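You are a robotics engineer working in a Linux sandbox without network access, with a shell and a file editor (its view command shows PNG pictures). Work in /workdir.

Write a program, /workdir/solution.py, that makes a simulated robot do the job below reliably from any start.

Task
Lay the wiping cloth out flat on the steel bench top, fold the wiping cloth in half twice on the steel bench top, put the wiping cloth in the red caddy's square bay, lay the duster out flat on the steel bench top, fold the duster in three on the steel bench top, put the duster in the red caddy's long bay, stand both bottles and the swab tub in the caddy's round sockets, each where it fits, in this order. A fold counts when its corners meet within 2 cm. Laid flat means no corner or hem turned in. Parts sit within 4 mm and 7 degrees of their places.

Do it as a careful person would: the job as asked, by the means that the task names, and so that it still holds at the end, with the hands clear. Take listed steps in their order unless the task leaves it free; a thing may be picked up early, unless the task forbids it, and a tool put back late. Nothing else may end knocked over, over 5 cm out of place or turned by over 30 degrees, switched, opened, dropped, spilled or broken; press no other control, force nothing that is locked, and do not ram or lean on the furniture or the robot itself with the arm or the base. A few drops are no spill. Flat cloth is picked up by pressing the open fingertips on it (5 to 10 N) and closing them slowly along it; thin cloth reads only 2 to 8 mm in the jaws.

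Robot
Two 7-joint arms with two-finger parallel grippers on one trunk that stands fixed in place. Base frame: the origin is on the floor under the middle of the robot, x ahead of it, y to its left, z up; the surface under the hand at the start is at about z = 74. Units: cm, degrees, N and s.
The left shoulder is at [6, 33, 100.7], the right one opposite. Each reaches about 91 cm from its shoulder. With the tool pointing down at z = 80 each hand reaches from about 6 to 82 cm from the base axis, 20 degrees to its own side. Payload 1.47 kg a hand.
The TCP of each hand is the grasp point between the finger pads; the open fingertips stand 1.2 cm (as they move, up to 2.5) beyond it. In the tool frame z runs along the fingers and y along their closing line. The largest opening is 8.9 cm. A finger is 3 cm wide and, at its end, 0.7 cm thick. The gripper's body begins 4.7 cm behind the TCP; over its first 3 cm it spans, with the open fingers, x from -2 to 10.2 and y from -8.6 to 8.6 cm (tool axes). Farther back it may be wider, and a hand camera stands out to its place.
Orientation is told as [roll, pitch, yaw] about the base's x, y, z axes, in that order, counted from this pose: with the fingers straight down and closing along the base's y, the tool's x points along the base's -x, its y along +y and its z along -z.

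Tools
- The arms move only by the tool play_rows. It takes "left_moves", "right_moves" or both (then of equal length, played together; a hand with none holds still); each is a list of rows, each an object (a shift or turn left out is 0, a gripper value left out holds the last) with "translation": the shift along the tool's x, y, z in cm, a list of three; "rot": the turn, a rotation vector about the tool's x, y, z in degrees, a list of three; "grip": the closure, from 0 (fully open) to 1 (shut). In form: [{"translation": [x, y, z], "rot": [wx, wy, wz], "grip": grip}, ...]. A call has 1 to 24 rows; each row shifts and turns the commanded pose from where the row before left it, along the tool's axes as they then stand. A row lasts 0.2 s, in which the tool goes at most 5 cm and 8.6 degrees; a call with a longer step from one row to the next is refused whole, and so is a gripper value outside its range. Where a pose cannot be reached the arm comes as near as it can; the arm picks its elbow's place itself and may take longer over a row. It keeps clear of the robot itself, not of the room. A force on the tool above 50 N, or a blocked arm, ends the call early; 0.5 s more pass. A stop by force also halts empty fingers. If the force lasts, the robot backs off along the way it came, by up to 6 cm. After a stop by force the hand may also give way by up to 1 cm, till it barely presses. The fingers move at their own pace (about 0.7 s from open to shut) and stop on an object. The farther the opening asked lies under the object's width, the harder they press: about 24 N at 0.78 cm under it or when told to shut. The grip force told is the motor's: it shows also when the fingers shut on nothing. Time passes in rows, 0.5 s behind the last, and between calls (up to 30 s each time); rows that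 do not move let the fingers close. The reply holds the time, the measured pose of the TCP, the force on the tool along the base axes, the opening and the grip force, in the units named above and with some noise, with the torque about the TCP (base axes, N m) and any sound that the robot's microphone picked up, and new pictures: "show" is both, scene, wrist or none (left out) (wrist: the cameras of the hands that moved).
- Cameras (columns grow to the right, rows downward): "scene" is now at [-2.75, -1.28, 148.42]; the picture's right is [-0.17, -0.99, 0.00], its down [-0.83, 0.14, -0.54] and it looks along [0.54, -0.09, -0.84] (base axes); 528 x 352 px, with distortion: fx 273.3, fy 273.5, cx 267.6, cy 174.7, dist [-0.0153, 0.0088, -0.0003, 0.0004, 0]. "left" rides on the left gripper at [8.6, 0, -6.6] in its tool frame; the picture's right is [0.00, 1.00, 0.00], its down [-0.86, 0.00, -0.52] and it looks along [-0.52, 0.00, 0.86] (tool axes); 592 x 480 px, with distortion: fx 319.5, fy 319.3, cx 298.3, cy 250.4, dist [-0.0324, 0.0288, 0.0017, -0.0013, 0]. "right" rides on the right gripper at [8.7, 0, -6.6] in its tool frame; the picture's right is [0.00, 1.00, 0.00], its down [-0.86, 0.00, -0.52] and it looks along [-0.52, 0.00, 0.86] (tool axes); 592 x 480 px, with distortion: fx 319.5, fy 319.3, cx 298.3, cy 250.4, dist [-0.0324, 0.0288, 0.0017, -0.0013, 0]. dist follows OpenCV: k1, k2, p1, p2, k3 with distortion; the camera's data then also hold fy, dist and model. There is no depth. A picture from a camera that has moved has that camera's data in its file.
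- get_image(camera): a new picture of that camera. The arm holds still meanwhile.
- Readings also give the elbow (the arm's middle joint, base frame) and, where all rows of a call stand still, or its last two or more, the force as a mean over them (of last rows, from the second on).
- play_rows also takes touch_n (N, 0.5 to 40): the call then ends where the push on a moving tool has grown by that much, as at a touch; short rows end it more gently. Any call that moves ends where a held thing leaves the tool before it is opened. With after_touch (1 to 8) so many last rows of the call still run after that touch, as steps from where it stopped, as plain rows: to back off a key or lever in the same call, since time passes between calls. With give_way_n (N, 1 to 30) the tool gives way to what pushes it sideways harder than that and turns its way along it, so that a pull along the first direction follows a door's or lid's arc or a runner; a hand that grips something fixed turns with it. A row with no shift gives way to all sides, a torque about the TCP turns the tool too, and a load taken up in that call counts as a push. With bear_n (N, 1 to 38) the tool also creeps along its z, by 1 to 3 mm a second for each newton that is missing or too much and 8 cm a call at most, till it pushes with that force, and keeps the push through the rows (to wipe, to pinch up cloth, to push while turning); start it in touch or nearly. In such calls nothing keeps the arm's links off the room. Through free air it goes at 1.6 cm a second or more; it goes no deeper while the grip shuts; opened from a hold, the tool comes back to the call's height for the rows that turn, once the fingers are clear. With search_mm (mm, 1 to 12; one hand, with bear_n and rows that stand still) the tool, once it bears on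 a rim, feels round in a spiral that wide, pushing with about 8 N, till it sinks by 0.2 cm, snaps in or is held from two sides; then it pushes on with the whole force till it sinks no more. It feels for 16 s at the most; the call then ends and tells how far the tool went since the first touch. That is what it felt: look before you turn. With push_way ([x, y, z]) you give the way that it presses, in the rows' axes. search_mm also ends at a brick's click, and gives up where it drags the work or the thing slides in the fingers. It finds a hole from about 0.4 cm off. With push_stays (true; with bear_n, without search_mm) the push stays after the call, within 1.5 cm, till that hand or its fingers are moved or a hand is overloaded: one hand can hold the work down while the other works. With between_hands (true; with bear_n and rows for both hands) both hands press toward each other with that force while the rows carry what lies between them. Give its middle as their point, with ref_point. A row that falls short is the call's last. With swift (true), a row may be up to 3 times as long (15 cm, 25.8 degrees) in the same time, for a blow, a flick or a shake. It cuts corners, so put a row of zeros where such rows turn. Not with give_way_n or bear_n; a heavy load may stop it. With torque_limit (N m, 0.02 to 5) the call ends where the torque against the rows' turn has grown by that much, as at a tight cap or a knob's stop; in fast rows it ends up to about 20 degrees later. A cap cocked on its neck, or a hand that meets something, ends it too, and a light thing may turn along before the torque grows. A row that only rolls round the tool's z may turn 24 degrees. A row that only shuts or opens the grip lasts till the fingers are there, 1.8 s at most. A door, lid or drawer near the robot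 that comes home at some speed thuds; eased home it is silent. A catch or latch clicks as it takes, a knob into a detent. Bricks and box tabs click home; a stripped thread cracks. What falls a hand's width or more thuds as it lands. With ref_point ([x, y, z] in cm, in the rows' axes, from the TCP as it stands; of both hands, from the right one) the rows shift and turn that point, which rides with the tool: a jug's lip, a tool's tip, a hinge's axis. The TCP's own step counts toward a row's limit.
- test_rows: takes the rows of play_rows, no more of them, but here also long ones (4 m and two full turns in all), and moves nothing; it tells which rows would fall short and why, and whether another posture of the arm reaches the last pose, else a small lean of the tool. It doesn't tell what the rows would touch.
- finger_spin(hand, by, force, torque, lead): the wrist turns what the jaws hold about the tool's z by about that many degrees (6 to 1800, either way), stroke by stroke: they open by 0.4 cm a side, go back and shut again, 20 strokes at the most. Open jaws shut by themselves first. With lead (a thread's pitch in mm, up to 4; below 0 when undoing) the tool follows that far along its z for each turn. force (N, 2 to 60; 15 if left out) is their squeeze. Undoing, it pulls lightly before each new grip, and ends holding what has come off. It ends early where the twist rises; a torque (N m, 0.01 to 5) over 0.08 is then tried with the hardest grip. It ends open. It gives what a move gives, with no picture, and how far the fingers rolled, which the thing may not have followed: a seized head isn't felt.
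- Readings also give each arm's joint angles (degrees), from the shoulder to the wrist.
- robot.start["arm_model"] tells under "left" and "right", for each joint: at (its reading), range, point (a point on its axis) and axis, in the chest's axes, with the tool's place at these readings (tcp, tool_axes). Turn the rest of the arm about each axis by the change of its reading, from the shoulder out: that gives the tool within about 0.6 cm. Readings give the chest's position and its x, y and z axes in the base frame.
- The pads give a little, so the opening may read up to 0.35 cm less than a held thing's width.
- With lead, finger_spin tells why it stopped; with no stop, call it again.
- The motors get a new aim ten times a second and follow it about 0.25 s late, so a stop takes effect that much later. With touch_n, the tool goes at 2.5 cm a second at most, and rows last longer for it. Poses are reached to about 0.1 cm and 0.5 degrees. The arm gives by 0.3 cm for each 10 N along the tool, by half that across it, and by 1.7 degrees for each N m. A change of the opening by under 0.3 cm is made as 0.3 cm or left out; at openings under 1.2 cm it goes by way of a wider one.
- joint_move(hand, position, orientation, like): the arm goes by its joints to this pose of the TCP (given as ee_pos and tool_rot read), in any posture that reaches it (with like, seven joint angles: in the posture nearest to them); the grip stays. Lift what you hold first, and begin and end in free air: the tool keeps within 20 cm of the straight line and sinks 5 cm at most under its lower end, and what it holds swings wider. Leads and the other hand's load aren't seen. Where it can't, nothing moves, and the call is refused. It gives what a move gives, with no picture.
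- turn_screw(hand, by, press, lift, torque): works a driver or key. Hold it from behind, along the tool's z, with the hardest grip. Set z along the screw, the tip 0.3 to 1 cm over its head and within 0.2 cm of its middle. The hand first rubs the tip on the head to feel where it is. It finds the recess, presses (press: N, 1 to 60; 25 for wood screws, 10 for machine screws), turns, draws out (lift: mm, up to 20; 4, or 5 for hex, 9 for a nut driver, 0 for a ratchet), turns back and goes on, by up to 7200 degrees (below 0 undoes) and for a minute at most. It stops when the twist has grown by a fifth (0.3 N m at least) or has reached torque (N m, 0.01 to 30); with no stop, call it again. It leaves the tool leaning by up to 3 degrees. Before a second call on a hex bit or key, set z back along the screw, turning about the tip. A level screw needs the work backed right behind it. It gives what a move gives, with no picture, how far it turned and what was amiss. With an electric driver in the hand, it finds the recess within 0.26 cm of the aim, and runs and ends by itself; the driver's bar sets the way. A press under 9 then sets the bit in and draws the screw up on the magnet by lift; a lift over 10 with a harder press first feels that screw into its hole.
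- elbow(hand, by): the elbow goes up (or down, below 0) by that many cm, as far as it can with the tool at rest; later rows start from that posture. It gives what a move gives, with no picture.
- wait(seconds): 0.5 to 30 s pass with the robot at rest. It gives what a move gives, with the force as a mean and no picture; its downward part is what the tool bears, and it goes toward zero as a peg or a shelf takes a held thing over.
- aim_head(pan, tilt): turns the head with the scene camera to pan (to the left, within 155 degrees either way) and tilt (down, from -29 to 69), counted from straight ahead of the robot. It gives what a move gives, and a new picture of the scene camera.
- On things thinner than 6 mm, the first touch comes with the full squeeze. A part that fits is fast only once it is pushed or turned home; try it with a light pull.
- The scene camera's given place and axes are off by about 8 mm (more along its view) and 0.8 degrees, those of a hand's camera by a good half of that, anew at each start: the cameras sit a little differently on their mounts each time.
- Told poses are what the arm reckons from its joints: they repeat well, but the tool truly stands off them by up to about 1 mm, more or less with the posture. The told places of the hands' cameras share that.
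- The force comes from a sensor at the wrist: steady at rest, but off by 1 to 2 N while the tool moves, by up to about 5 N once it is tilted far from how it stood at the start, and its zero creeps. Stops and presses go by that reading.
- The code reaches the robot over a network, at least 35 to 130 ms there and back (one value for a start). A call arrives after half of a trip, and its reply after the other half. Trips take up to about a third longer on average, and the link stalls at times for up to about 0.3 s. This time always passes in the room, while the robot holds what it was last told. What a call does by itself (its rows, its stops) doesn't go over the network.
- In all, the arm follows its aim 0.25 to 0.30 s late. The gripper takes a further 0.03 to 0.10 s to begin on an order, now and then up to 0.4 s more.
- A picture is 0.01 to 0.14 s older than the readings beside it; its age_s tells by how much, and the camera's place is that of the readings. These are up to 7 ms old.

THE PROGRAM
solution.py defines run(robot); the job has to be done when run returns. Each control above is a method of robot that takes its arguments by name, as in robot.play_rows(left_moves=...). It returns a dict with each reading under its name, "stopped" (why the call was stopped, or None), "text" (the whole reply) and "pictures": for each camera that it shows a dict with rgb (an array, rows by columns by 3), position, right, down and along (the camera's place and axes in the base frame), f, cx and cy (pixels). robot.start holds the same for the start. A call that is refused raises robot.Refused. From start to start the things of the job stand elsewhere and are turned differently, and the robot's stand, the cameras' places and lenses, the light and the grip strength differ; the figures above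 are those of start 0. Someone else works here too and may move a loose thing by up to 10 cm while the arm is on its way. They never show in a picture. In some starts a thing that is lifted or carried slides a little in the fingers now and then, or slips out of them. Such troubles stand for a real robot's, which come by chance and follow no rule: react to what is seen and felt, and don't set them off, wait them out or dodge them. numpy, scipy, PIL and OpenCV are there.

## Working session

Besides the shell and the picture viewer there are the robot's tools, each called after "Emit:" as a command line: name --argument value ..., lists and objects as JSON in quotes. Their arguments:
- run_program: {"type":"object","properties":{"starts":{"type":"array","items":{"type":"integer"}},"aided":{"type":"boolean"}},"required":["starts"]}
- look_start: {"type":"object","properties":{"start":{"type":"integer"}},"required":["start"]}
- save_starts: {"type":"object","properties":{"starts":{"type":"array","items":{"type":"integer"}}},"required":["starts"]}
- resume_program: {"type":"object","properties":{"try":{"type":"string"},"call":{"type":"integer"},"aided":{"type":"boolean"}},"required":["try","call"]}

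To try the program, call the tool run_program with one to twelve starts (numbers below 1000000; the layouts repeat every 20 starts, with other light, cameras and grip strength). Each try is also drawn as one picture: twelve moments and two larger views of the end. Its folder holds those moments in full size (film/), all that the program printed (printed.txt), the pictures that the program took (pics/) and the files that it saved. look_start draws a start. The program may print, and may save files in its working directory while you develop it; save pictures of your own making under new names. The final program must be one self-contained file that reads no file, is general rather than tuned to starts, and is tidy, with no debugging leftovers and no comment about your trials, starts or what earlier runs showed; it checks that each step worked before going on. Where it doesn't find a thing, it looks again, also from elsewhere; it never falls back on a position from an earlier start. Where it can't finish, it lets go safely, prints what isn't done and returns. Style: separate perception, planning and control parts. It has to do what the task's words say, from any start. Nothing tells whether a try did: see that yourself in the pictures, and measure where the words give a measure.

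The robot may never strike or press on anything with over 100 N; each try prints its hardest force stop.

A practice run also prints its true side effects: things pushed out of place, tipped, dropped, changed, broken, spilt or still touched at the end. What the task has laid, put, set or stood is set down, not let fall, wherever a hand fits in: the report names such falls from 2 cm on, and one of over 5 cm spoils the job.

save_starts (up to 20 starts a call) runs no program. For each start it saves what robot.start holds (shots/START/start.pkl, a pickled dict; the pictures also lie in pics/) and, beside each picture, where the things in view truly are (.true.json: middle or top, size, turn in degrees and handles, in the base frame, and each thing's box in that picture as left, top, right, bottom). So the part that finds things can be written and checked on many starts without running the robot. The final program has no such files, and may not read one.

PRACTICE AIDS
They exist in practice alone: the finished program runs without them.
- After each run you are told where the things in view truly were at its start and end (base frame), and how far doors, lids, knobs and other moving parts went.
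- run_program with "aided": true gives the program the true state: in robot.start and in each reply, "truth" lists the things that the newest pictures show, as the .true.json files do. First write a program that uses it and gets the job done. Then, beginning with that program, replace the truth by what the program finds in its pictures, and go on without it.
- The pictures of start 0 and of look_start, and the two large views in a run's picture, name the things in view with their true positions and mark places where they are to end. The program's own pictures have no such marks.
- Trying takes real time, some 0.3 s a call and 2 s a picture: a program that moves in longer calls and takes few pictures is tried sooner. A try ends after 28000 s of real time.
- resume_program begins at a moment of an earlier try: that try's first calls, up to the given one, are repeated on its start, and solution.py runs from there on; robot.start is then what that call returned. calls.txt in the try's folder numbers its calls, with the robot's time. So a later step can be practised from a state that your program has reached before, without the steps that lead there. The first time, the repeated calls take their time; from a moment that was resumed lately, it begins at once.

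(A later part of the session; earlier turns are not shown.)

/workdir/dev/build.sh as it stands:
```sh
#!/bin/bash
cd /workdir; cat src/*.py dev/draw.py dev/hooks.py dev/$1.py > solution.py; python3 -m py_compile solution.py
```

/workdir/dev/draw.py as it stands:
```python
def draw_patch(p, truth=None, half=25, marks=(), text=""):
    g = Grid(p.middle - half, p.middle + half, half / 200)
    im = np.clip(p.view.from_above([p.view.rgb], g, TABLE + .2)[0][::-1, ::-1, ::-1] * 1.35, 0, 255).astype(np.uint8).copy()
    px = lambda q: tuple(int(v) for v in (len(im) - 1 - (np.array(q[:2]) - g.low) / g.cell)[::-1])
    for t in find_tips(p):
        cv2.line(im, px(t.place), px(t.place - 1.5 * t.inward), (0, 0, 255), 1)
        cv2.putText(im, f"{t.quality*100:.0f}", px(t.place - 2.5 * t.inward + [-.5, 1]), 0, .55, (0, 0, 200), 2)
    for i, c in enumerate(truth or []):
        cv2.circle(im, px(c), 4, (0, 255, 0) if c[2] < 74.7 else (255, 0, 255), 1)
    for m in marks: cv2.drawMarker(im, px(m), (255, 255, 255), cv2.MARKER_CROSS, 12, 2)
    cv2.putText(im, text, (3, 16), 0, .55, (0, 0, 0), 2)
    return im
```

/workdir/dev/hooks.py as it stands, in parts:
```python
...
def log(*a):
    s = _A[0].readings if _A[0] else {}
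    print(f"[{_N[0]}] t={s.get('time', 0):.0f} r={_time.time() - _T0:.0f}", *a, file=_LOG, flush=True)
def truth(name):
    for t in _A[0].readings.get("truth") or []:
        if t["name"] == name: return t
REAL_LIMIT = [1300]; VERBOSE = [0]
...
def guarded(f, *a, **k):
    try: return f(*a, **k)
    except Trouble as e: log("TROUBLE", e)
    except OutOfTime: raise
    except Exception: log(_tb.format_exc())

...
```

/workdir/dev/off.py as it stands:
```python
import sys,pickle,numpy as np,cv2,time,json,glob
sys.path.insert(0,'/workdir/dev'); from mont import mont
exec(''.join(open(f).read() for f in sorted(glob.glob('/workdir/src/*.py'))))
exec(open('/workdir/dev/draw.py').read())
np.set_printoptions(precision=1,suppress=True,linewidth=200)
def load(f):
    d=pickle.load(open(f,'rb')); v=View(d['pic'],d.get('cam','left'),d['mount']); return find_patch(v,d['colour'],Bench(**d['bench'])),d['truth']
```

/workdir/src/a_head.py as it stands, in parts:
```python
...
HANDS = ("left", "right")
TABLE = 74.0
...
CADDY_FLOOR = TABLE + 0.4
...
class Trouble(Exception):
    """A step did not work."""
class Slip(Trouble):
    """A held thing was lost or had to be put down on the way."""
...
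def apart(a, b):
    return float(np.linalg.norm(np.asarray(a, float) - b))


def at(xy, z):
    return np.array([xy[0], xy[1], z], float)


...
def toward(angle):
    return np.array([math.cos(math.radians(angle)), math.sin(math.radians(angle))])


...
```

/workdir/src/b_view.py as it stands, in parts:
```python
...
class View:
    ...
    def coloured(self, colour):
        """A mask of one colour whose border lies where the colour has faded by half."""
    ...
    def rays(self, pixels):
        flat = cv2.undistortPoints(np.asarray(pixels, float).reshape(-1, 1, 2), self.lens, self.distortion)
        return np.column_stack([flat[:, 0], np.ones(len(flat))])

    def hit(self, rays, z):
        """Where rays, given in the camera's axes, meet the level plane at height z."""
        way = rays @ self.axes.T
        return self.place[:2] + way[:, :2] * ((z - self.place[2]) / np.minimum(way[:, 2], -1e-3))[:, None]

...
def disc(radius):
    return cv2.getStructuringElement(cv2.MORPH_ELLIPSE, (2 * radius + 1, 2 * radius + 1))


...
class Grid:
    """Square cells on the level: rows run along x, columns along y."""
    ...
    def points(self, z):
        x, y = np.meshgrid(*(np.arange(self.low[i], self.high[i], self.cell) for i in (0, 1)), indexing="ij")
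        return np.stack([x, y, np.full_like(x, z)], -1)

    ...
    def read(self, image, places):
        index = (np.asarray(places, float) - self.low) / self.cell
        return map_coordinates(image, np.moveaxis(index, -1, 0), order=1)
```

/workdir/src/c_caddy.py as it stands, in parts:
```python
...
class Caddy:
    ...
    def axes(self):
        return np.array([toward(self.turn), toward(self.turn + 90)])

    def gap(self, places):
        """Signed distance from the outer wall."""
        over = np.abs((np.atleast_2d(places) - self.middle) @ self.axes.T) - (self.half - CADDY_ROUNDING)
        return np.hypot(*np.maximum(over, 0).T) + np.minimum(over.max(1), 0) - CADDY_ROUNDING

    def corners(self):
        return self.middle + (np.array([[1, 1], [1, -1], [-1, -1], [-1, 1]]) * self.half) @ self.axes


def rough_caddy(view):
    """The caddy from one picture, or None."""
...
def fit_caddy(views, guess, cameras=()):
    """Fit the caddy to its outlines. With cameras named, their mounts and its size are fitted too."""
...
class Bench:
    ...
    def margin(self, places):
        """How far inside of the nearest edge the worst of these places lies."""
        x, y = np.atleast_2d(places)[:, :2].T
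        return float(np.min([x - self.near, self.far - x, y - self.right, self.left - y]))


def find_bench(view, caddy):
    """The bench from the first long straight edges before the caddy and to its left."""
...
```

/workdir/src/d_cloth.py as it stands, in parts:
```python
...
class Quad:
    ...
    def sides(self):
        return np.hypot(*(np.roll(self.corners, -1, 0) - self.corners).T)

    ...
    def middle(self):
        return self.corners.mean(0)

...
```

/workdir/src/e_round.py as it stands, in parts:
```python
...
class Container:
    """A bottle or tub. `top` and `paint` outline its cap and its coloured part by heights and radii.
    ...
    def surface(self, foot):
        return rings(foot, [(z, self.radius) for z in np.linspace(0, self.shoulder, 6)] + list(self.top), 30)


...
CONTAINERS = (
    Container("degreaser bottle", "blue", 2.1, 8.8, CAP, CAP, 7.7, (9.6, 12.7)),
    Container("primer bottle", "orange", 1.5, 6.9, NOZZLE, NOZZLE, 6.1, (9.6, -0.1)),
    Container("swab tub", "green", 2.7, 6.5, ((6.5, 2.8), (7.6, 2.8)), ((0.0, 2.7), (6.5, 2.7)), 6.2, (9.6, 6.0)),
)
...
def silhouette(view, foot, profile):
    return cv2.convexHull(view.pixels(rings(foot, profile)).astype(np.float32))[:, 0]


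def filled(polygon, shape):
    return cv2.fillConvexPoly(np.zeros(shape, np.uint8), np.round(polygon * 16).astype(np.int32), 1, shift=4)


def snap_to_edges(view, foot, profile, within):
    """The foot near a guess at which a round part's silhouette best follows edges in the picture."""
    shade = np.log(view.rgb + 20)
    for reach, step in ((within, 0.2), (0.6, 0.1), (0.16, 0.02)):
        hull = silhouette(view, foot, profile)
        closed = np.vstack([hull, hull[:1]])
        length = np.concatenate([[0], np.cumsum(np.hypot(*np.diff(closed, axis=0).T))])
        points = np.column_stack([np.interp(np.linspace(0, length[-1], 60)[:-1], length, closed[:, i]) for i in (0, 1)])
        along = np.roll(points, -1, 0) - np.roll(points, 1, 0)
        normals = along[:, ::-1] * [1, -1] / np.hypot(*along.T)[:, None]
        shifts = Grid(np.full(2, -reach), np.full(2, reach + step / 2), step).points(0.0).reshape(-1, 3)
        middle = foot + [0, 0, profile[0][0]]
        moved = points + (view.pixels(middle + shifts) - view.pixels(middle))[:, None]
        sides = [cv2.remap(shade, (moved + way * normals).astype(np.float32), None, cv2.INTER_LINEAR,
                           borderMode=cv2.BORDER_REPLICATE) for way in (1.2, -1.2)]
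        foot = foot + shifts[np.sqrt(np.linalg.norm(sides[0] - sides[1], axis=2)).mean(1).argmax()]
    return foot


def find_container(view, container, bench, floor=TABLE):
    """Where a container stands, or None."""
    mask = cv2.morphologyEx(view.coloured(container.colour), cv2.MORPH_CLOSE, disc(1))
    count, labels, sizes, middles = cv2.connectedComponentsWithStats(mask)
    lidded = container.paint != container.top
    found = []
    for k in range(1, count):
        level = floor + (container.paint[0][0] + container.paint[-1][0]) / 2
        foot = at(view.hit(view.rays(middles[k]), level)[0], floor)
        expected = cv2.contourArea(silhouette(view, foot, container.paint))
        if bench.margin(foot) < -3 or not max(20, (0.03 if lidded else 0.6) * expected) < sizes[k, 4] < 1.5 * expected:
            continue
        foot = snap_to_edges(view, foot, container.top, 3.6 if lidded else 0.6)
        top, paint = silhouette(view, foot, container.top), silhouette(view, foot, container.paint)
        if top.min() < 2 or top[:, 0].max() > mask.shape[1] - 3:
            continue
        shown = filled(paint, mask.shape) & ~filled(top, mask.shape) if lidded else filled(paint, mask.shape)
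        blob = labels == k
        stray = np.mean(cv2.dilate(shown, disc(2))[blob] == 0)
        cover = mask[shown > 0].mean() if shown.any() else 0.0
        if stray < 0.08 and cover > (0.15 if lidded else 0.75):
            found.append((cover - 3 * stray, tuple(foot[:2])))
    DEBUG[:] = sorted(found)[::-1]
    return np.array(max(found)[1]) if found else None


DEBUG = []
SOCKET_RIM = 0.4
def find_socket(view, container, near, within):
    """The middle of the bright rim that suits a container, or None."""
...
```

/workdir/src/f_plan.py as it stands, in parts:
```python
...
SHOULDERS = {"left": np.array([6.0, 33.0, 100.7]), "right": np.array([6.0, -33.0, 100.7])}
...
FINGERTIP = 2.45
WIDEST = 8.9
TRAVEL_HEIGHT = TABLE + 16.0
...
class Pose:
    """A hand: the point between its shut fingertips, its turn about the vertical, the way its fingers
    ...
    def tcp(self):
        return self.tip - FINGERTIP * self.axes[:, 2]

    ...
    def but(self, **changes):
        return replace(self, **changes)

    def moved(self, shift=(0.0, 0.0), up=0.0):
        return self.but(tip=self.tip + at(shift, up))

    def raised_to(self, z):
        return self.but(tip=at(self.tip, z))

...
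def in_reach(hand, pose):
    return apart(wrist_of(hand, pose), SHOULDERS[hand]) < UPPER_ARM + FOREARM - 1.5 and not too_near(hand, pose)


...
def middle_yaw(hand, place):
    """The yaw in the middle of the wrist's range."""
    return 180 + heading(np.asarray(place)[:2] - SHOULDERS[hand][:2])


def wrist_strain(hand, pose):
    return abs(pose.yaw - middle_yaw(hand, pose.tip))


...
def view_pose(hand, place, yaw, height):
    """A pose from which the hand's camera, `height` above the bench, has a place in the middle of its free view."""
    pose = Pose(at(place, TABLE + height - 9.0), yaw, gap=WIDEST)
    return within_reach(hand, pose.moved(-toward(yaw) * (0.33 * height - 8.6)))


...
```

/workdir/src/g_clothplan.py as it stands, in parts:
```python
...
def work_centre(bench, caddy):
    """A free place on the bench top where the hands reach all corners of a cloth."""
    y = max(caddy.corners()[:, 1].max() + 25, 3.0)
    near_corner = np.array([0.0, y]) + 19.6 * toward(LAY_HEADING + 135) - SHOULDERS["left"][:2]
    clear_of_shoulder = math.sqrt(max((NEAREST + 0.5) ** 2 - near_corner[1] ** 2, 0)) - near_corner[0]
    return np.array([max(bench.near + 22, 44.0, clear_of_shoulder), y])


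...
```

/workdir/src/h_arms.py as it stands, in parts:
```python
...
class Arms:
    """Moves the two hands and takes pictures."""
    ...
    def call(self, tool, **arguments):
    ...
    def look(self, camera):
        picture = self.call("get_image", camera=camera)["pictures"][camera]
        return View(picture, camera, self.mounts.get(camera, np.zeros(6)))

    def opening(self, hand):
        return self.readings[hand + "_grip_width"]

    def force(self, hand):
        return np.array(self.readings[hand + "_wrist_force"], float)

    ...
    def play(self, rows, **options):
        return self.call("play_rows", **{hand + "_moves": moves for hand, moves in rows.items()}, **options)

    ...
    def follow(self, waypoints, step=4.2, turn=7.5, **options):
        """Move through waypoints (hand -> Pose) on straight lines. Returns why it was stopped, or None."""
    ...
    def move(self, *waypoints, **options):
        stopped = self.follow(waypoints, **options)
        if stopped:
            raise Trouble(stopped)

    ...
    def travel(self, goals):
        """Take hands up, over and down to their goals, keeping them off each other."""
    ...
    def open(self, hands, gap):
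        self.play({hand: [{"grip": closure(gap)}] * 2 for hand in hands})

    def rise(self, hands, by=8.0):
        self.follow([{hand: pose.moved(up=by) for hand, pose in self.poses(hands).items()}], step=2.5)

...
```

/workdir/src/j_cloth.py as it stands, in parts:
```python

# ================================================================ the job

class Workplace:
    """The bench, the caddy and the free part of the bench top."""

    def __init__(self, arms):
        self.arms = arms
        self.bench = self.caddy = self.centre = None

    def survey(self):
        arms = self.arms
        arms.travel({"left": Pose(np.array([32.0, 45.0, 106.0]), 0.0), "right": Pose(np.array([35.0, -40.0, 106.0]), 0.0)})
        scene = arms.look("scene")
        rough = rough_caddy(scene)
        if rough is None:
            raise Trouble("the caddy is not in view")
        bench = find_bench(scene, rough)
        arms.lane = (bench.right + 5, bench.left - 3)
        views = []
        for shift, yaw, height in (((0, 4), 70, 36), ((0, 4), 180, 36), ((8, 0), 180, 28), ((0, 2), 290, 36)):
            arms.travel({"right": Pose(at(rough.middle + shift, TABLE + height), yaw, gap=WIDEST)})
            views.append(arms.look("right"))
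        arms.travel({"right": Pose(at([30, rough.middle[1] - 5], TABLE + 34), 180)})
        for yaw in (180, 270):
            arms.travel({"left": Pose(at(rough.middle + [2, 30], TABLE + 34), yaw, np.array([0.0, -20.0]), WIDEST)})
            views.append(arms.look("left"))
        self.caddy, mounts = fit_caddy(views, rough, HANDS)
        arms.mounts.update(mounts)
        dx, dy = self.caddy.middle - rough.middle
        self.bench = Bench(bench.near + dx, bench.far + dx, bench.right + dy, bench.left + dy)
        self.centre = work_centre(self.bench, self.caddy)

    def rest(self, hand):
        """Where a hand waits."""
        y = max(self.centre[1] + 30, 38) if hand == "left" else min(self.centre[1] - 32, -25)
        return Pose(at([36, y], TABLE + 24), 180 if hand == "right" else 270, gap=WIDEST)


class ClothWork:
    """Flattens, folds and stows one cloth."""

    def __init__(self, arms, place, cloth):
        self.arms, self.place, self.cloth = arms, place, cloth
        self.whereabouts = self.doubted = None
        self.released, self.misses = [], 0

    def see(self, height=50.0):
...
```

View /workdir/pics/m.png

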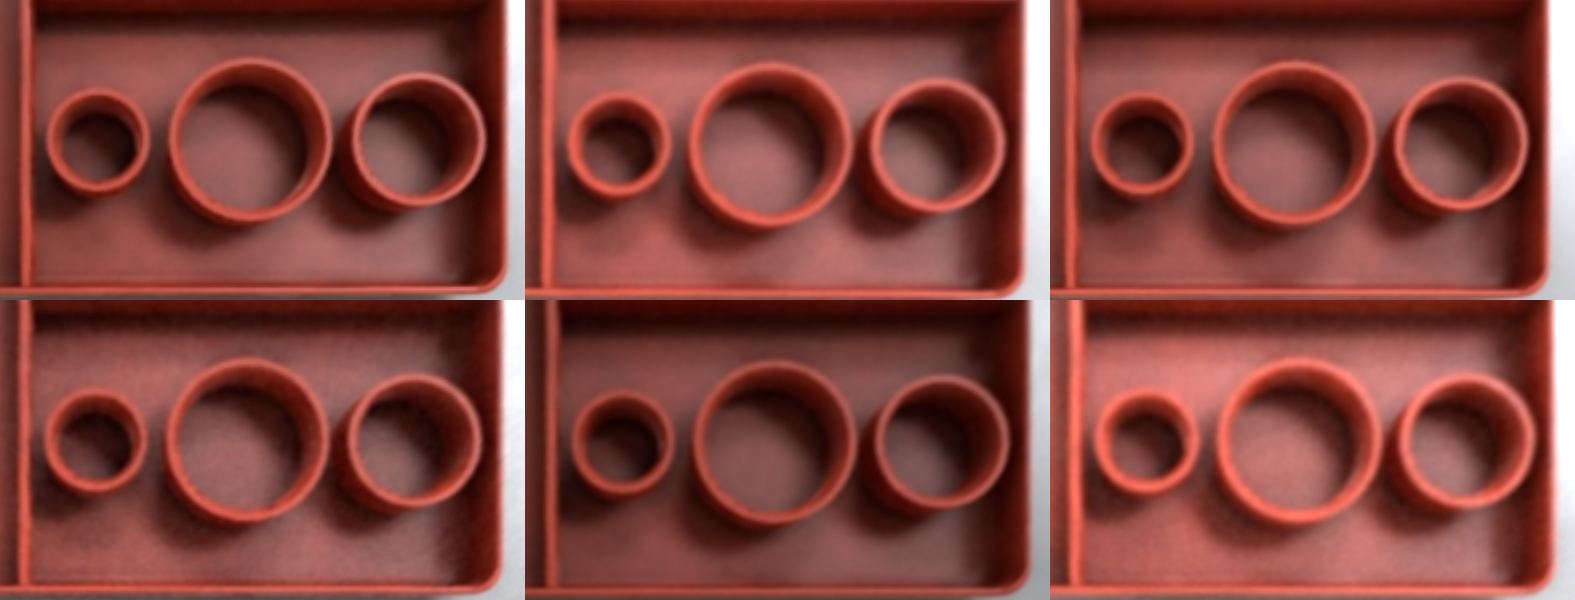

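```bash
cd /workdir; python3 - <<'E'
import re
s=open('src/e_round.py').read()
s=s.replace('''        foot = foot + shifts[np.sqrt(np.linalg.norm(sides[0] - sides[1], axis=2)).mean(1).argmax()]
    return foot
''','''        scores = np.sqrt(np.linalg.norm(sides[0] - sides[1], axis=2)).mean(1)
        foot = foot + shifts[scores.argmax()]
    return foot, float(scores.max())
''').replace('''"""The foot near a guess at which a round part's silhouette best follows edges in the picture."""''','''"""The foot near a guess at which a round part's silhouette best follows edges, and how strong these are."""''')
a=s.index('def find_container'); b=s.index('DEBUG = []')
s=s[:a]+'''def find_container(view, container, bench, floor=TABLE):
    """Where a container stands, or None."""
    mask = cv2.morphologyEx(view.coloured(container.colour), cv2.MORPH_CLOSE, disc(1))
    count, labels, sizes, middles = cv2.connectedComponentsWithStats(mask)
    lidded = container.paint != container.top
    found = []
    for k in range(1, count):
        level = floor + (container.paint[0][0] + container.paint[-1][0]) / 2
        foot = at(view.hit(view.rays(middles[k]), level)[0], floor)
        expected = cv2.contourArea(silhouette(view, foot, container.paint))
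        if bench.margin(foot) < -3 or not max(15, 0 if lidded else 0.6 * expected) < sizes[k, 4] < 1.5 * expected:
            continue
        foot, contrast = snap_to_edges(view, foot, container.top, 4.4 if lidded else 0.6)
        top, paint = silhouette(view, foot, container.top), silhouette(view, foot, container.paint)
        if top.min() < 2 or top[:, 0].max() > mask.shape[1] - 3:
            continue
        shown = filled(paint, mask.shape) & ~filled(top, mask.shape) if lidded else filled(paint, mask.shape)
        stray = np.mean(cv2.dilate(shown, disc(2))[labels == k] == 0)
        cover = mask[shown > 0].mean() if shown.any() else 0.0
        if stray < 0.08 and contrast > 0.45 and cover > (0.05 if lidded else 0.75):
            found.append((cover + contrast - 3 * stray, tuple(foot[:2]), contrast, cover))
    DEBUG[:] = sorted(found)[::-1]
    return np.array(max(found)[1]) if found else None


'''+s[b:]
s=s.replace('Container("swab tub", "green", 2.7,','Container("swab tub", "green", 2.75,')
open('src/e_round.py','w').write(s)

s=open('src/c_caddy.py').read()
s=s.replace('''    def corners(self):''','''    def place(self, own):
        """A place that is given in the caddy's own axes."""
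        return self.middle + np.asarray(own) @ self.axes

    def corners(self):''')
open('src/c_caddy.py','w').write(s)
E
cat > src/g_roundplan.py <<'E'


CARRY_HEIGHT = 4.4
CLOTH_ZONE = 33.0


def hand_room(pose, points):
    """The gap between a hand, taken as a stack of boxes, and the nearest of some points."""
    half = pose.gap / 2
    boxes = np.array([[0, 0, 0.5, 1.5, half + 1.2, 2.0], [0, 0, -3.1, 2.0, half + 3.2, 1.6],
                      [4.1, 0, -6.2, 6.1, 8.6, 1.5], [3.3, 0, -16.5, 8.8, 8.6, 8.8]])
    over = np.abs(((points - pose.tcp) @ pose.axes)[:, None] - boxes[:, :3]) - boxes[:, 3:]
    return float(np.linalg.norm(np.maximum(over, 0), axis=2).min(initial=99.0))


def holding(container, foot, yaw, lean, spare=0.0):
    """The hand round an upright container, with the fingers `spare` wider than it."""
    pose = Pose(np.zeros(3), yaw, lean * toward(yaw), 2 * container.radius + spare)
    return pose.but(tip=foot + [0, 0, container.grip_height] + FINGERTIP * pose.axes[:, 2])


@dataclass
class Transfer:
    """The grip on a container, the way to above its goal, and the hand at the goal."""
    grip: Pose
    path: list
    end: Pose
    goal: np.ndarray


def carrying_path(container, start, goal, yaws, lean, obstacles):
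    """Poses that carry a container round the obstacles, or else over them. None where there is no way."""
    def leg(a, b, first_yaw, last_yaw, z):
        count = math.ceil(max(apart(a, b) / 2.0, abs(last_yaw - first_yaw) / 7.0, 1))
        higher = obstacles[obstacles[:, 2] > z - 1.5, :2]
        poses = []
        for share in np.linspace(0, 1, count + 1)[1:]:
            foot = at(a + share * (b - a), z)
            pose = holding(container, foot, first_yaw + share * (last_yaw - first_yaw), lean)
            beside = np.hypot(*(higher - foot[:2]).T).min(initial=99.0) - container.radius
            if min(beside, hand_room(pose, obstacles)) < 1.2 or not in_reach("right", pose):
                return None
            poses.append(pose.but(gap=None))
        return poses

    stops = [goal + radius * toward(angle) for radius in (0.1, 9, 14, 20) for angle in range(0, 360, 30)]
    stops.sort(key=lambda stop: apart(start, stop) + apart(stop, goal))
    for z in (TABLE + CARRY_HEIGHT, TABLE + 14.5):
        for stop in stops:
            last = leg(stop, goal, yaws[1], yaws[1], z)
            first = last and leg(start, stop, *yaws, z)
            if first:
                return [holding(container, at(start, z), yaws[0], lean).but(gap=None)] + first + last
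    return None


def plan_transfer(container, start, goals, obstacles):
    """How the right hand takes a container to the first of some goals (a foot with yaws) that it can."""
    def usable(foot, yaws, lean, spare):
        poses = [holding(container, foot, yaw, lean, spare) for yaw in yaws]
        rooms = [min(hand_room(pose, obstacles), 2.0) - 0.002 * wrist_strain("right", pose)
                 if in_reach("right", pose.moved(up=9)) else 0.0 for pose in poses]
        return poses[int(np.argmax(rooms))] if max(rooms) > 0.5 else None

    for lean in range(0, 42, 6):
        turns = np.arange(-90, 91, 15) if lean == 0 else np.arange(-30, 31, 10)
        grip = usable(at(start, TABLE), middle_yaw("right", start) + turns, lean, 3.0)
        for goal, yaws in goals if grip else ():
            end = usable(goal, yaws, lean, 1.8)
            path = end and carrying_path(container, start, goal[:2], (grip.yaw, end.yaw), lean, obstacles)
            if path:
                return Transfer(grip, path, end, goal)
    raise Trouble(f"there is no way to move the {container.name}")


def parking_spots(start, others, bench, caddy, centre):
    """Free places on the bench top clear of the cloths' zone, nearest first, each with the yaws to try there."""
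    spots = Grid(np.array([caddy.middle[0], bench.right]), np.array([bench.far, bench.left]), 2.0).points(TABLE)
    free = [spot for spot in spots.reshape(-1, 3)
            if apart(spot[:2], centre) > CLOTH_ZONE + 3 and bench.margin(spot) > 7 and caddy.gap(spot[:2])[0] > 6.5
            and apart(spot[:2], SHOULDERS["right"][:2]) < 80 and all(apart(spot[:2], other) > 9.5 for other in others)]
    free.sort(key=lambda spot: apart(spot[:2], start) + 3 * max(apart(spot[:2], SHOULDERS["right"][:2]) - 66, 0))
    return [(spot, middle_yaw("right", spot) + np.array([0, -30, 30, -60, 60])) for spot in free[:40:3]]
E
cat > src/k_round.py <<'E'


class ContainerWork:
    """Moves the bottles and the tub with the right hand."""

    def __init__(self, arms, place):
        self.arms, self.place = arms, place
        self.seated = {}

    def obstacles(self, but):
        feet = {**{other: at(xy, TABLE) for other, xy in self.place.containers.items()}, **self.seated}
        return np.vstack([np.zeros((0, 3))] + [other.surface(foot) for other, foot in feet.items() if other != but])

    def park(self, container):
        """Stand a container aside if it is in the way of the cloths."""
        place = self.place

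        def spots(start):
            others = [xy for other, xy in place.containers.items() if other != container]
            return parking_spots(start, others, place.bench, place.caddy, place.centre)

        for _ in range(4):
            if apart(place.locate(container), place.centre) > CLOTH_ZONE:
                return
            with contextlib.suppress(Slip):
                self.transfer(container, spots)
        raise Trouble(f"the {container.name} can't be moved out of the way")

    def seat(self, container):
        """Stand a container in its socket."""
        place = self.place
        for _ in range(5):
            place.locate(container)
            socket = place.socket(container)
            try:
                self.transfer(container, lambda start: [(socket, place.caddy.turn + np.array([90, 270]))])
            except Slip:
                continue
            if self.is_seated(container, socket):
                self.seated[container] = socket
                return
        raise Trouble(f"the {container.name} doesn't stand in its socket")

    def is_seated(self, container, socket):
        self.place.containers.pop(container, None)
        for yaw in (self.arms.pose("right").yaw, 180):
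            self.arms.travel({"right": Pose(at(socket, TRAVEL_HEIGHT + 1), yaw, gap=WIDEST)})
            seen = find_container(self.arms.look("right"), container, self.place.bench, CADDY_FLOOR)
            if seen is not None:
                return apart(seen, socket[:2]) < 0.7
        return False

    def transfer(self, container, goals_from):
        arms = self.arms
        plan = self.take(container, goals_from)
        stopped = arms.follow([{"right": plan.path[0]}], step=1.2) or arms.follow([{"right": pose} for pose in plan.path])
        if not self.holds(container):
            self.release(container)
            raise Slip(f"the {container.name} slipped")
        if stopped or not self.set_down(container, plan.end):
            arms.follow([{"right": pose} for pose in [plan.path[-1]] * (not stopped) + plan.path[::-1][:None if not stopped else 0]])
            self.put_back(container, plan)
            raise Slip(f"the {container.name} had to be put back")
        self.release(container)
        self.place.containers[container] = plan.goal[:2]

    def take(self, container, goals_from):
        """Grip a container after a last look from just above it. Returns the plan for moving it."""
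        arms, place = self.arms, self.place
        for _ in range(6):
            start = place.locate(container)
            plan = plan_transfer(container, start, goals_from(start), self.obstacles(container))
            clear = container.height - container.grip_height + 5.0
            arms.travel({"left": place.rest("left"), "right": plan.grip.moved(up=clear)})
            seen = find_container(arms.look("right"), container, place.bench)
            if seen is None:
                del place.containers[container]
                continue
            place.containers[container] = seen
            if apart(seen, start) > 1.0:
                continue
            plan.grip = plan.grip.moved(seen - start)
            arms.move({"right": plan.grip.moved(up=clear - 1.5)})
            if not arms.follow([{"right": plan.grip}], step=0.5, touch_n=6.0):
                arms.open(["right"], 2 * container.radius - 1.2)
                if self.holds(container):
                    return plan
            self.release(container)
        raise Trouble(f"the {container.name} can't be gripped")

    def holds(self, container):
        return abs(self.arms.opening("right") - 2 * container.radius) < 0.6

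    def set_down(self, container, end):
        """Lower a held container until it stands. Where it meets a socket's rim, feel for the hole."""
        arms = self.arms
        end = end.but(gap=None)
        arms.follow([{"right": end.moved(up=CARRY_HEIGHT - 0.4)}], step=1.5)
        arms.follow([{"right": end.moved(up=-1.2)}], step=0.3, touch_n=3.0)
        if arms.pose("right").tip[2] > end.tip[2] + 1.7 and self.holds(container):
            arms.play({"right": [{}] * 3}, bear_n=8.0, search_mm=7.0, push_way=(end.axes.T @ [0, 0, -1]).tolist())
            arms.follow([{"right": arms.pose("right").moved(up=0.2)}])
            arms.follow([{"right": arms.pose("right").raised_to(end.tip[2] - 1.2)}], step=0.3, touch_n=3.0)
        return arms.pose("right").tip[2] < end.tip[2] + 1.7

    def put_back(self, container, plan):
        self.arms.follow([{"right": plan.path[0]}], step=2.0)
        self.set_down(container, plan.grip)
        self.release(container)

    def release(self, container):
        self.arms.open(["right"], 2 * container.radius + 1.8)
        self.arms.rise(["right"], max(TRAVEL_HEIGHT - self.arms.pose("right").tip[2], 1.0))
        self.place.containers.pop(container, None)
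E
python3 - <<'E'
s=open('/workdir/src/k_round.py').read()
old=s[s.index('        if stopped or not self.set_down(container, plan.end):'):s.index('        self.release(container)\n        self.place.containers[container] = plan.goal')]
s=s.replace(old,'''        if stopped or not self.set_down(container, plan.end):
            self.put_back(container, plan)
            raise Slip(f"the {container.name} had to be put back")
''')
s=s.replace('''        self.arms.follow([{"right": plan.path[0]}], step=2.0)
''','''        here = self.arms.pose("right")
        reached = int(np.argmin([apart(pose.xy, here.xy) for pose in plan.path]))
        self.arms.follow([{"right": pose} for pose in [here.raised_to(plan.path[0].tip[2])] + plan.path[reached::-1]], step=2.0)
''')
open('/workdir/src/k_round.py','w').write(s)

s=open('/workdir/src/j_cloth.py').read()
a=s.index('class Workplace'); b=s.index('class ClothWork')
open('/workdir/src/i_place.py','w').write('''

# ================================================================ the job

class Workplace:
    """Knows the bench, the caddy, where the containers stand and the free part of the bench top."""

    def __init__(self, arms):
        self.arms = arms
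        self.bench = self.caddy = self.centre = None
        self.containers = {}

    def survey(self):
        """Find the bench and the caddy, and set the hands' cameras right by views of the caddy from several sides."""
        arms = self.arms
        arms.travel({"left": Pose(np.array([32.0, 45.0, 106.0]), 0.0), "right": Pose(np.array([35.0, -40.0, 106.0]), 0.0)})
        rough, bench = self.overview()
        arms.lane = (bench.right + 5, bench.left - 3)
        views = []
        for shift, yaw, height, lean in (((0, 4), 70, 36, 0), ((8, 0), 180, 28, 0), ((12, 0), 180, 34, 25),
                                         ((0, 4), 180, 36, 0), ((0, 2), 290, 36, 0)):
            arms.travel({"right": Pose(at(rough.middle + shift, TABLE + height), yaw, np.array([lean, 0.0]), WIDEST)})
            views.append(arms.look("right"))
        arms.travel({"right": Pose(at([32, rough.middle[1] - 5], TABLE + 34), 180)})
        for yaw in (180, 270):
            arms.travel({"left": Pose(at(rough.middle + [2, 30], TABLE + 34), yaw, np.array([0.0, -20.0]), WIDEST)})
            views.append(arms.look("left"))
        self.caddy, mounts = fit_caddy(views, rough, HANDS)
        arms.mounts.update(mounts)
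        dx, dy = self.caddy.middle - rough.middle
        self.bench = Bench(bench.near + dx, bench.far + dx, bench.right + dy, bench.left + dy)
        self.centre = work_centre(self.bench, self.caddy)
        for container in CONTAINERS:
            seen = [xy for xy in (find_container(view, container, self.bench) for view in views) if xy is not None]
            if seen:
                self.containers[container] = np.median(seen, axis=0)

    def overview(self):
        """The caddy and the bench, roughly, from the head."""
        for aim in (None, (-12, 57), (-25, 52), (0, 50), (-12, 64)):
            if aim:
                self.arms.call("aim_head", pan=aim[0], tilt=aim[1])
            scene = self.arms.look("scene")
            rough = rough_caddy(scene)
            if rough is not None:
                with contextlib.suppress(Trouble):
                    return rough, find_bench(scene, rough)
        raise Trouble("the caddy and the bench are not in view")

    def rest(self, hand):
        """Where a hand waits."""
        y = max(self.centre[1] + 30, 38) if hand == "left" else min(self.centre[1] - 32, -25)
        return Pose(at([36, y], TABLE + 24), 180 if hand == "right" else 270, gap=WIDEST)

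    def locate(self, container):
        """Where a container stands; it is looked for if that isn't known."""
        for shift, lean in (((14, 0), 28), ((14, 22), 28), ((14, -14), 28), ((24, 8), 40), ((4, 30), 10), ((4, 0), 10)):
            if container in self.containers:
                break
            spot = self.caddy.middle + shift
            self.arms.travel({"left": self.rest("left"), "right": Pose(at(spot, TABLE + 30), 180, np.array([lean, 0.0]), WIDEST)})
            seen = find_container(self.arms.look("right"), container, self.bench)
            if seen is not None:
                self.containers[container] = seen
        if container not in self.containers:
            raise Trouble(f"the {container.name} isn't seen standing")
        return self.containers[container]

    def look_at_caddy(self):
        """Find the caddy anew, as it may have been moved. Returns the view."""
        for height, yaw in ((42, 180), (48, 150), (48, 210)):
            self.arms.travel({"left": self.rest("left"), "right": view_pose("right", self.caddy.middle, yaw, height)})
            view = self.arms.look("right")
            for guess in (self.caddy, rough_caddy(view)):
                if guess is not None:
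                    with contextlib.suppress(Trouble):
                        self.caddy = fit_caddy([view], replace(guess, half=self.caddy.half))[0]
                        return view
        raise Trouble("the caddy is not in view")

    def socket(self, container):
        """The middle of the floor of a container's socket, from close by."""
        for attempt in range(3):
            near = self.caddy.place(container.socket)
            self.arms.travel({"left": self.rest("left"), "right": Pose(at(near - [4, 0], TRAVEL_HEIGHT), 180, gap=WIDEST)})
            seen = find_socket(self.arms.look("right"), container, near, 0.8)
            if seen is not None and apart(seen, near) < 0.6:
                return at(seen, CADDY_FLOOR)
            self.look_at_caddy()
        raise Trouble(f"the socket for the {container.name} is not in view")
''')
open('/workdir/src/j_cloth.py','w').write('\n\n'+s[b:])
E
cat > /tmp/a.py <<'E'
exec(open('dev/off.py').read())
L=pickle.load(open('dev/layouts.pkl','rb'))
for s in L:
    b=L[s]['bench']; bench=Bench(b[0]-35,b[0]+35,b[1]-64,b[1]+64); caddy=Caddy(L[s]['caddy'],0.,np.array([15.8,16.2])); centre=work_centre(bench,caddy)
    P={c:at(L[s][c.name],TABLE) for c in CONTAINERS}; o=f"{s} {centre}"; t0=time.time()
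    obs=lambda c: np.vstack([k.surface(f) for k,f in P.items() if k!=c])
    for c in sorted(CONTAINERS,key=lambda c:apart(P[c][:2],centre)):
        if apart(P[c][:2],centre)<CLOTH_ZONE:
            try:
                p=plan_transfer(c,P[c][:2],parking_spots(P[c][:2],[f[:2] for k,f in P.items() if k!=c],bench,caddy,centre),obs(c))
                o+=f" PARK {c.name[:3]} {P[c][:2]}->{p.goal[:2]} l{apart(p.grip.lean,0):.0f} z{p.path[0].tcp[2]-c.grip_height-74:.0f}"; P[c]=p.goal
            except Trouble as e: o+=' '+str(e)
    for c in CONTAINERS:
        try:
            p=plan_transfer(c,P[c][:2],[(at(caddy.place(c.socket),CADDY_FLOOR),np.array([90,270]))],obs(c)); P[c]=p.goal
            o+=f" | {c.name[:3]} l{apart(p.grip.lean,0):.0f} y{p.grip.yaw:.0f}>{p.end.yaw:.0f} z{p.path[0].tcp[2]-c.grip_height-74:.0f} n{len(p.path)}"
        except Trouble as e: o+=' '+str(e)
    print(o,f"{time.time()-t0:.1f}s")
E
python3 /tmp/a.py
```

```text
0 [44.  3.] | deg l0 y161>270 z4 n18 there is no way to move the primer bottle | swa l0 y187>90 z4 n20 0.1s
1 [45.3 16.7] | deg l0 y201>270 z4 n12 there is no way to move the primer bottle | swa l0 y180>90 z4 n15 0.0s
2 [46.7 26.7] there is no way to move the degreaser bottle | pri l0 y174>270 z4 n16 | swa l0 y190>270 z4 n18 0.1s
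3 [44.   6.7] PARK deg [ 70.7 -11.7]->[ 70.5 -18. ] l0 z4 | deg l0 y193>270 z4 n13 | pri l0 y137>90 z4 n15 | swa l0 y176>90 z4 n19 0.1s
4 [44.  3.] | deg l0 y171>270 z4 n17 there is no way to move the primer bottle | swa l0 y281>90 z4 n34 0.1s
5 [45.3 16.7] PARK deg [63.7  1.5]->[ 64.5 -18. ] l0 z4 | deg l0 y194>270 z4 n13 there is no way to move the primer bottle | swa l0 y174>90 z4 n15 0.1s
6 [48.  3.] PARK swa [ 69.2 -13.2]->[ 71.5 -51. ] l0 z4 | deg l0 y183>270 z4 n15 | pri l0 y128>90 z4 n11 | swa l0 y165>90 z4 n17 0.1s
7 [44.   6.7] | deg l0 y192>270 z4 n14 | pri l0 y164>90 z4 n13 | swa l0 y180>90 z4 n19 0.1s
8 [44.   6.7] | deg l0 y168>270 z4 n17 there is no way to move the primer bottle | swa l0 y204>90 z4 n19 0.0s
9 [45.3 16.7] PARK deg [56.  2.]->[ 64.5 -14. ] l0 z4 | deg l0 y198>270 z4 n13 | pri l0 y177>90 z4 n15 | swa l0 y188>90 z4 n20 0.1s
10 [48.  11.7] PARK deg [56.2  0.4]->[ 69.5 -19. ] l0 z4 | deg l0 y192>270 z4 n14 there is no way to move the primer bottle | swa l0 y180>90 z4 n15 0.1s
11 [58.  11.7] there is no way to move the degreaser bottle there is no way to move the degreaser bottle there is no way to move the primer bottle there is no way to move the swab tub 0.0s
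12 [48.  3.] PARK deg [ 71.6 -14.4]->[ 67.5 -57. ] l0 z14 | deg l0 y159>270 z4 n19 | pri l0 y187>90 z4 n16 | swa l0 y176>90 z4 n15 0.1s
13 [45.3 16.7] | deg l0 y165>270 z4 n21 | pri l0 y189>90 z4 n17 there is no way to move the swab tub 0.0s
14 [44.   6.7] | deg l0 y166>270 z4 n18 | pri l0 y177>90 z4 n15 | swa l0 y193>90 z4 n21 0.1s
15 [53.  21.7] | deg l0 y180>270 z4 n17 | pri l0 y193>90 z4 n17 there is no way to move the swab tub 0.0s
16 [48.  16.7] there is no way to move the degreaser bottle | pri l0 y122>270 z4 n24 | swa l0 y189>270 z4 n14 0.0s
17 [48.   6.7] PARK deg [66.5 -9.4]->[ 71.5 -36. ] l0 z4 | deg l0 y177>270 z4 n20 | pri l0 y185>90 z4 n16 there is no way to move the swab tub 0.1s
18 [53.  3.] PARK pri [ 64.6 -22. ]->[ 74.5 -36. ] l0 z4 | deg l0 y187>270 z4 n14 | pri l0 y177>90 z4 n15 there is no way to move the swab tub 0.1s
19 [48.  3.] PARK swa [ 60.6 -12.4]->[ 69.5 -37. ] l0 z4 | deg l0 y160>270 z4 n18 | pri l0 y155>90 z4 n12 | swa l0 y176>90 z4 n15 0.1s
```

```bash
cd /workdir; sed -i 's/Pose(np.zeros(3), yaw, lean \* toward(yaw), 2 \* container.radius + spare)/Pose(np.zeros(3), yaw, -lean * toward(yaw), 2 * container.radius + spare)/; s/"""The hand round an upright container, with the fingers `spare` wider than it."""/"""The hand round an upright container, leaning away from its camera, with the fingers `spare` wider than it."""/' src/g_roundplan.py; python3 /tmp/a.py
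```

```text
0 [44.  3.] | deg l0 y161>270 z4 n18 | pri l12 y177>90 z4 n18 | swa l0 y187>90 z4 n20 0.1s
1 [45.3 16.7] | deg l0 y201>270 z4 n12 | pri l6 y197>270 z4 n16 | swa l0 y180>90 z4 n19 0.1s
2 [46.7 26.7] | deg l6 y207>270 z4 n12 | pri l0 y174>90 z4 n14 | swa l0 y190>90 z4 n21 0.1s
3 [44.   6.7] PARK deg [ 70.7 -11.7]->[ 70.5 -18. ] l0 z4 | deg l0 y193>270 z4 n13 | pri l0 y137>90 z4 n15 | swa l0 y176>90 z4 n19 0.1s
4 [44.  3.] | deg l0 y171>270 z4 n17 | pri l6 y187>90 z4 n18 | swa l0 y191>90 z4 n21 0.1s
5 [45.3 16.7] PARK deg [63.7  1.5]->[ 64.5 -18. ] l0 z4 | deg l0 y194>270 z4 n13 | pri l6 y196>270 z4 n15 | swa l0 y174>90 z4 n19 0.1s
6 [48.  3.] PARK swa [ 69.2 -13.2]->[ 71.5 -51. ] l0 z4 | deg l0 y183>270 z4 n15 | pri l0 y128>90 z4 n11 | swa l0 y165>90 z4 n17 0.1s
7 [44.   6.7] | deg l0 y192>270 z4 n14 | pri l0 y164>90 z4 n13 | swa l0 y180>90 z4 n19 0.0s
8 [44.   6.7] | deg l0 y168>270 z4 n17 | pri l18 y182>90 z4 n18 | swa l0 y189>90 z4 n17 0.0s
9 [45.3 16.7] PARK deg [56.  2.]->[ 64.5 -14. ] l0 z4 | deg l0 y198>270 z4 n13 | pri l0 y177>90 z4 n15 | swa l0 y188>90 z4 n20 0.1s
10 [48.  11.7] PARK deg [56.2  0.4]->[ 69.5 -19. ] l0 z4 | deg l0 y192>270 z4 n14 | pri l12 y181>270 z4 n21 | swa l0 y180>90 z4 n19 0.1s
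11 [58.  11.7] PARK deg [68.2 -0.8]->[ 75.5 -51. ] l6 z4 | deg l6 y165>270 z4 n20 | pri l24 y187>270 z14 n14 | swa l6 y185>90 z4 n20 0.2s
12 [48.  3.] PARK deg [ 71.6 -14.4]->[ 67.5 -57. ] l0 z14 | deg l0 y159>270 z4 n19 | pri l0 y187>90 z4 n16 | swa l0 y176>90 z4 n15 0.1s
13 [45.3 16.7] | deg l0 y165>270 z4 n21 | pri l0 y189>90 z4 n17 | swa l6 y202>90 z4 n23 0.1s
14 [44.   6.7] | deg l0 y166>270 z4 n18 | pri l0 y177>90 z4 n15 | swa l0 y193>90 z4 n21 0.1s
15 [53.  21.7] | deg l0 y180>270 z4 n17 | pri l0 y193>90 z4 n17 | swa l30 y204>270 z4 n16 0.1s
16 [48.  16.7] | deg l24 y202>270 z4 n14 | pri l0 y122>90 z4 n11 | swa l0 y189>90 z4 n17 0.0s
17 [48.   6.7] PARK deg [66.5 -9.4]->[ 71.5 -36. ] l0 z4 | deg l0 y177>270 z4 n20 | pri l0 y185>90 z4 n16 | swa l24 y191>270 z4 n18 0.1s
18 [53.  3.] PARK pri [ 64.6 -22. ]->[ 74.5 -36. ] l0 z4 | deg l0 y187>270 z4 n14 | pri l0 y177>90 z4 n15 | swa l30 y173>270 z4 n16 0.1s
19 [48.  3.] PARK swa [ 60.6 -12.4]->[ 69.5 -37. ] l0 z4 | deg l0 y160>270 z4 n18 | pri l0 y155>90 z4 n12 | swa l0 y176>90 z4 n15 0.1s
```

```bash
cd /workdir; cat >> dev/hooks.py <<'E'

np.set_printoptions(precision=2)
_fc = find_container
def find_container(view, container, bench, floor=TABLE):
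    r = _fc(view, container, bench, floor); t = truth(container.name)
    if _A[0] and hasattr(_A[0], "last_picture") and np.allclose(_A[0].last_picture["position"], view.told_place):
        log("  find", container.name[:3], None if r is None else r - t["centre"][:2] if t else r, [np.round(d[2:], 2) for d in DEBUG], "true", t and (t["centre"], t["tilt"]))
        _pickle.dump(dict(pic=_A[0].last_picture, cam=view.camera, mount=_A[0].mounts.get(view.camera), truth=t, name=container.name, bench=vars(bench), floor=floor), open(f"dbg/c{_N[0]:04d}.pk", "wb"))
    return r
_sd = ContainerWork.set_down
def _sd2(self, container, end):
    n = _N[0]; r = _sd(self, container, end); a = self.arms
    log("set_down", container.name[:3], r, "calls", _N[0] - n, "off", a.pose("right").tip - end.tip, "w", a.opening("right"), "F", a.force("right"), f"lean {apart(end.lean, 0):.0f} yaw {end.yaw:.0f}"); return r
ContainerWork.set_down = _sd2
np.set_printoptions(precision=1)
E
cat > dev/n1.py <<'E'
REAL_LIMIT[0] = 700
def main(robot):
    np.set_printoptions(precision=2)
    arms = Arms(robot); _A[0] = arms; place = Workplace(arms); place.survey()
    t = truth("caddy"); log("surveyed", place.caddy, t and t["centre"], {c.name: xy for c, xy in place.containers.items()})
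    work = ContainerWork(arms, place)
    for c in CONTAINERS: place.locate(c)
    for c in sorted(CONTAINERS, key=lambda c: apart(place.containers[c], place.centre)): guarded(work.park, c)
    place.look_at_caddy(); log("caddy", place.caddy)
    for c in CONTAINERS: guarded(work.seat, c)
    log("DONE", [c.name for c in work.seated])
E
dev/build.sh n1
```

```text
(no output)
```

Emit:
run_program --starts '[11,17]' --aided true

```text
start 11: the program ran to its end; ended at 188 s after 103 calls; force stops 0; side effects: none; picture: runs/028_start11/film.png
truly, at the start (base frame, cm): wiping cloth middle [48.5, 33.8, 75.7], its own corners [[45.4, 42.0, 74.1], [44.1, 32.8, 74.1], [54.2, 22.0, 74.1], [56.5, 39.8, 74.1]], 35% lying open; steel bench top top [71.0, 5.0, 74.0], turned -90.0 degrees; red caddy's square bay top [49.4, -23.0, 74.4], turned -90.0 degrees; duster middle [71.7, 37.2, 75.9], its own corners [[73.0, 46.9, 74.4], [71.3, 38.0, 74.1], [70.6, 25.0, 74.5], [71.2, 42.0, 77.3]], 23% lying open; red caddy's long bay top [55.5, -39.1, 74.4], turned -90.0 degrees; degreaser bottle middle [68.2, -0.8, 79.8], turned -162.0 degrees; swab tub middle [76.8, -26.6, 77.8], turned -95.0 degrees; primer bottle middle [84.9, -23.4, 79.0], turned 175.0 degrees
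truly, at the end (base frame, cm): wiping cloth middle [48.5, 33.8, 75.7], its own corners [[45.4, 42.0, 74.1], [44.1, 32.8, 74.1], [54.2, 22.0, 74.1], [56.5, 39.8, 74.1]], 35% lying open; steel bench top top [71.0, 5.0, 74.0], turned -90.0 degrees; red caddy's square bay top [49.6, -22.9, 74.4], turned -91.0 degrees; duster middle [71.7, 37.2, 75.9], its own corners [[73.0, 46.9, 74.4], [71.3, 38.0, 74.1], [70.6, 25.0, 74.5], [71.2, 42.0, 77.3]], 23% lying open; red caddy's long bay top [55.4, -39.1, 74.4], turned -91.0 degrees; degreaser bottle middle [65.3, -17.1, 80.2], turned -98.0 degrees; swab tub middle [65.3, -23.8, 78.2], turned 169.0 degrees; primer bottle middle [65.2, -29.8, 79.4], turned -102.0 degrees; caddy middle [55.6, -29.5, 75.5], turned -91.0 degrees

start 17: the program ran to its end; ended at 202 s after 122 calls; force stops 0; side effects: none; picture: runs/028_start17/film.png
truly, at the start (base frame, cm): wiping cloth middle [37.4, 23.3, 75.7], its own corners [[36.0, 31.8, 74.1], [35.4, 22.6, 74.1], [38.5, 10.8, 74.1], [49.5, 27.4, 74.1]], 36% lying open; steel bench top top [61.0, 0.0, 74.0], turned -90.0 degrees; red caddy's square bay top [39.4, -28.0, 74.4], turned -90.0 degrees; duster middle [68.1, 31.7, 75.7], its own corners [[66.6, 42.3, 74.3], [66.5, 32.8, 74.1], [65.4, 20.0, 74.1], [67.3, 34.6, 78.9]], 24% lying open; red caddy's long bay top [45.5, -44.1, 74.4], turned -90.0 degrees; degreaser bottle middle [66.5, -9.4, 79.8], turned 148.0 degrees; swab tub middle [82.2, -17.6, 77.8], turned 15.0 degrees; primer bottle middle [67.1, -27.2, 79.0], turned 53.0 degrees; caddy middle [45.5, -34.5, 75.5], turned -90.0 degrees
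truly, at the end (base frame, cm): wiping cloth middle [37.4, 23.3, 75.7], its own corners [[36.0, 31.8, 74.1], [35.4, 22.6, 74.1], [38.5, 10.8, 74.1], [49.5, 27.4, 74.1]], 36% lying open; steel bench top top [61.0, 0.0, 74.0], turned -90.0 degrees; red caddy's square bay top [39.5, -28.4, 74.4], turned -91.0 degrees; duster middle [68.1, 31.7, 75.7], its own corners [[66.6, 42.3, 74.3], [66.5, 32.8, 74.1], [65.4, 20.0, 74.1], [67.3, 34.6, 78.9]], 24% lying open; red caddy's long bay top [45.2, -44.7, 74.4], turned -91.0 degrees; degreaser bottle middle [55.4, -22.7, 80.2], turned -144.0 degrees; swab tub middle [82.2, -17.6, 77.8], turned 15.0 degrees; primer bottle middle [55.0, -35.5, 79.4], turned -136.0 degrees; caddy middle [45.4, -35.1, 75.5], turned -91.0 degrees
```

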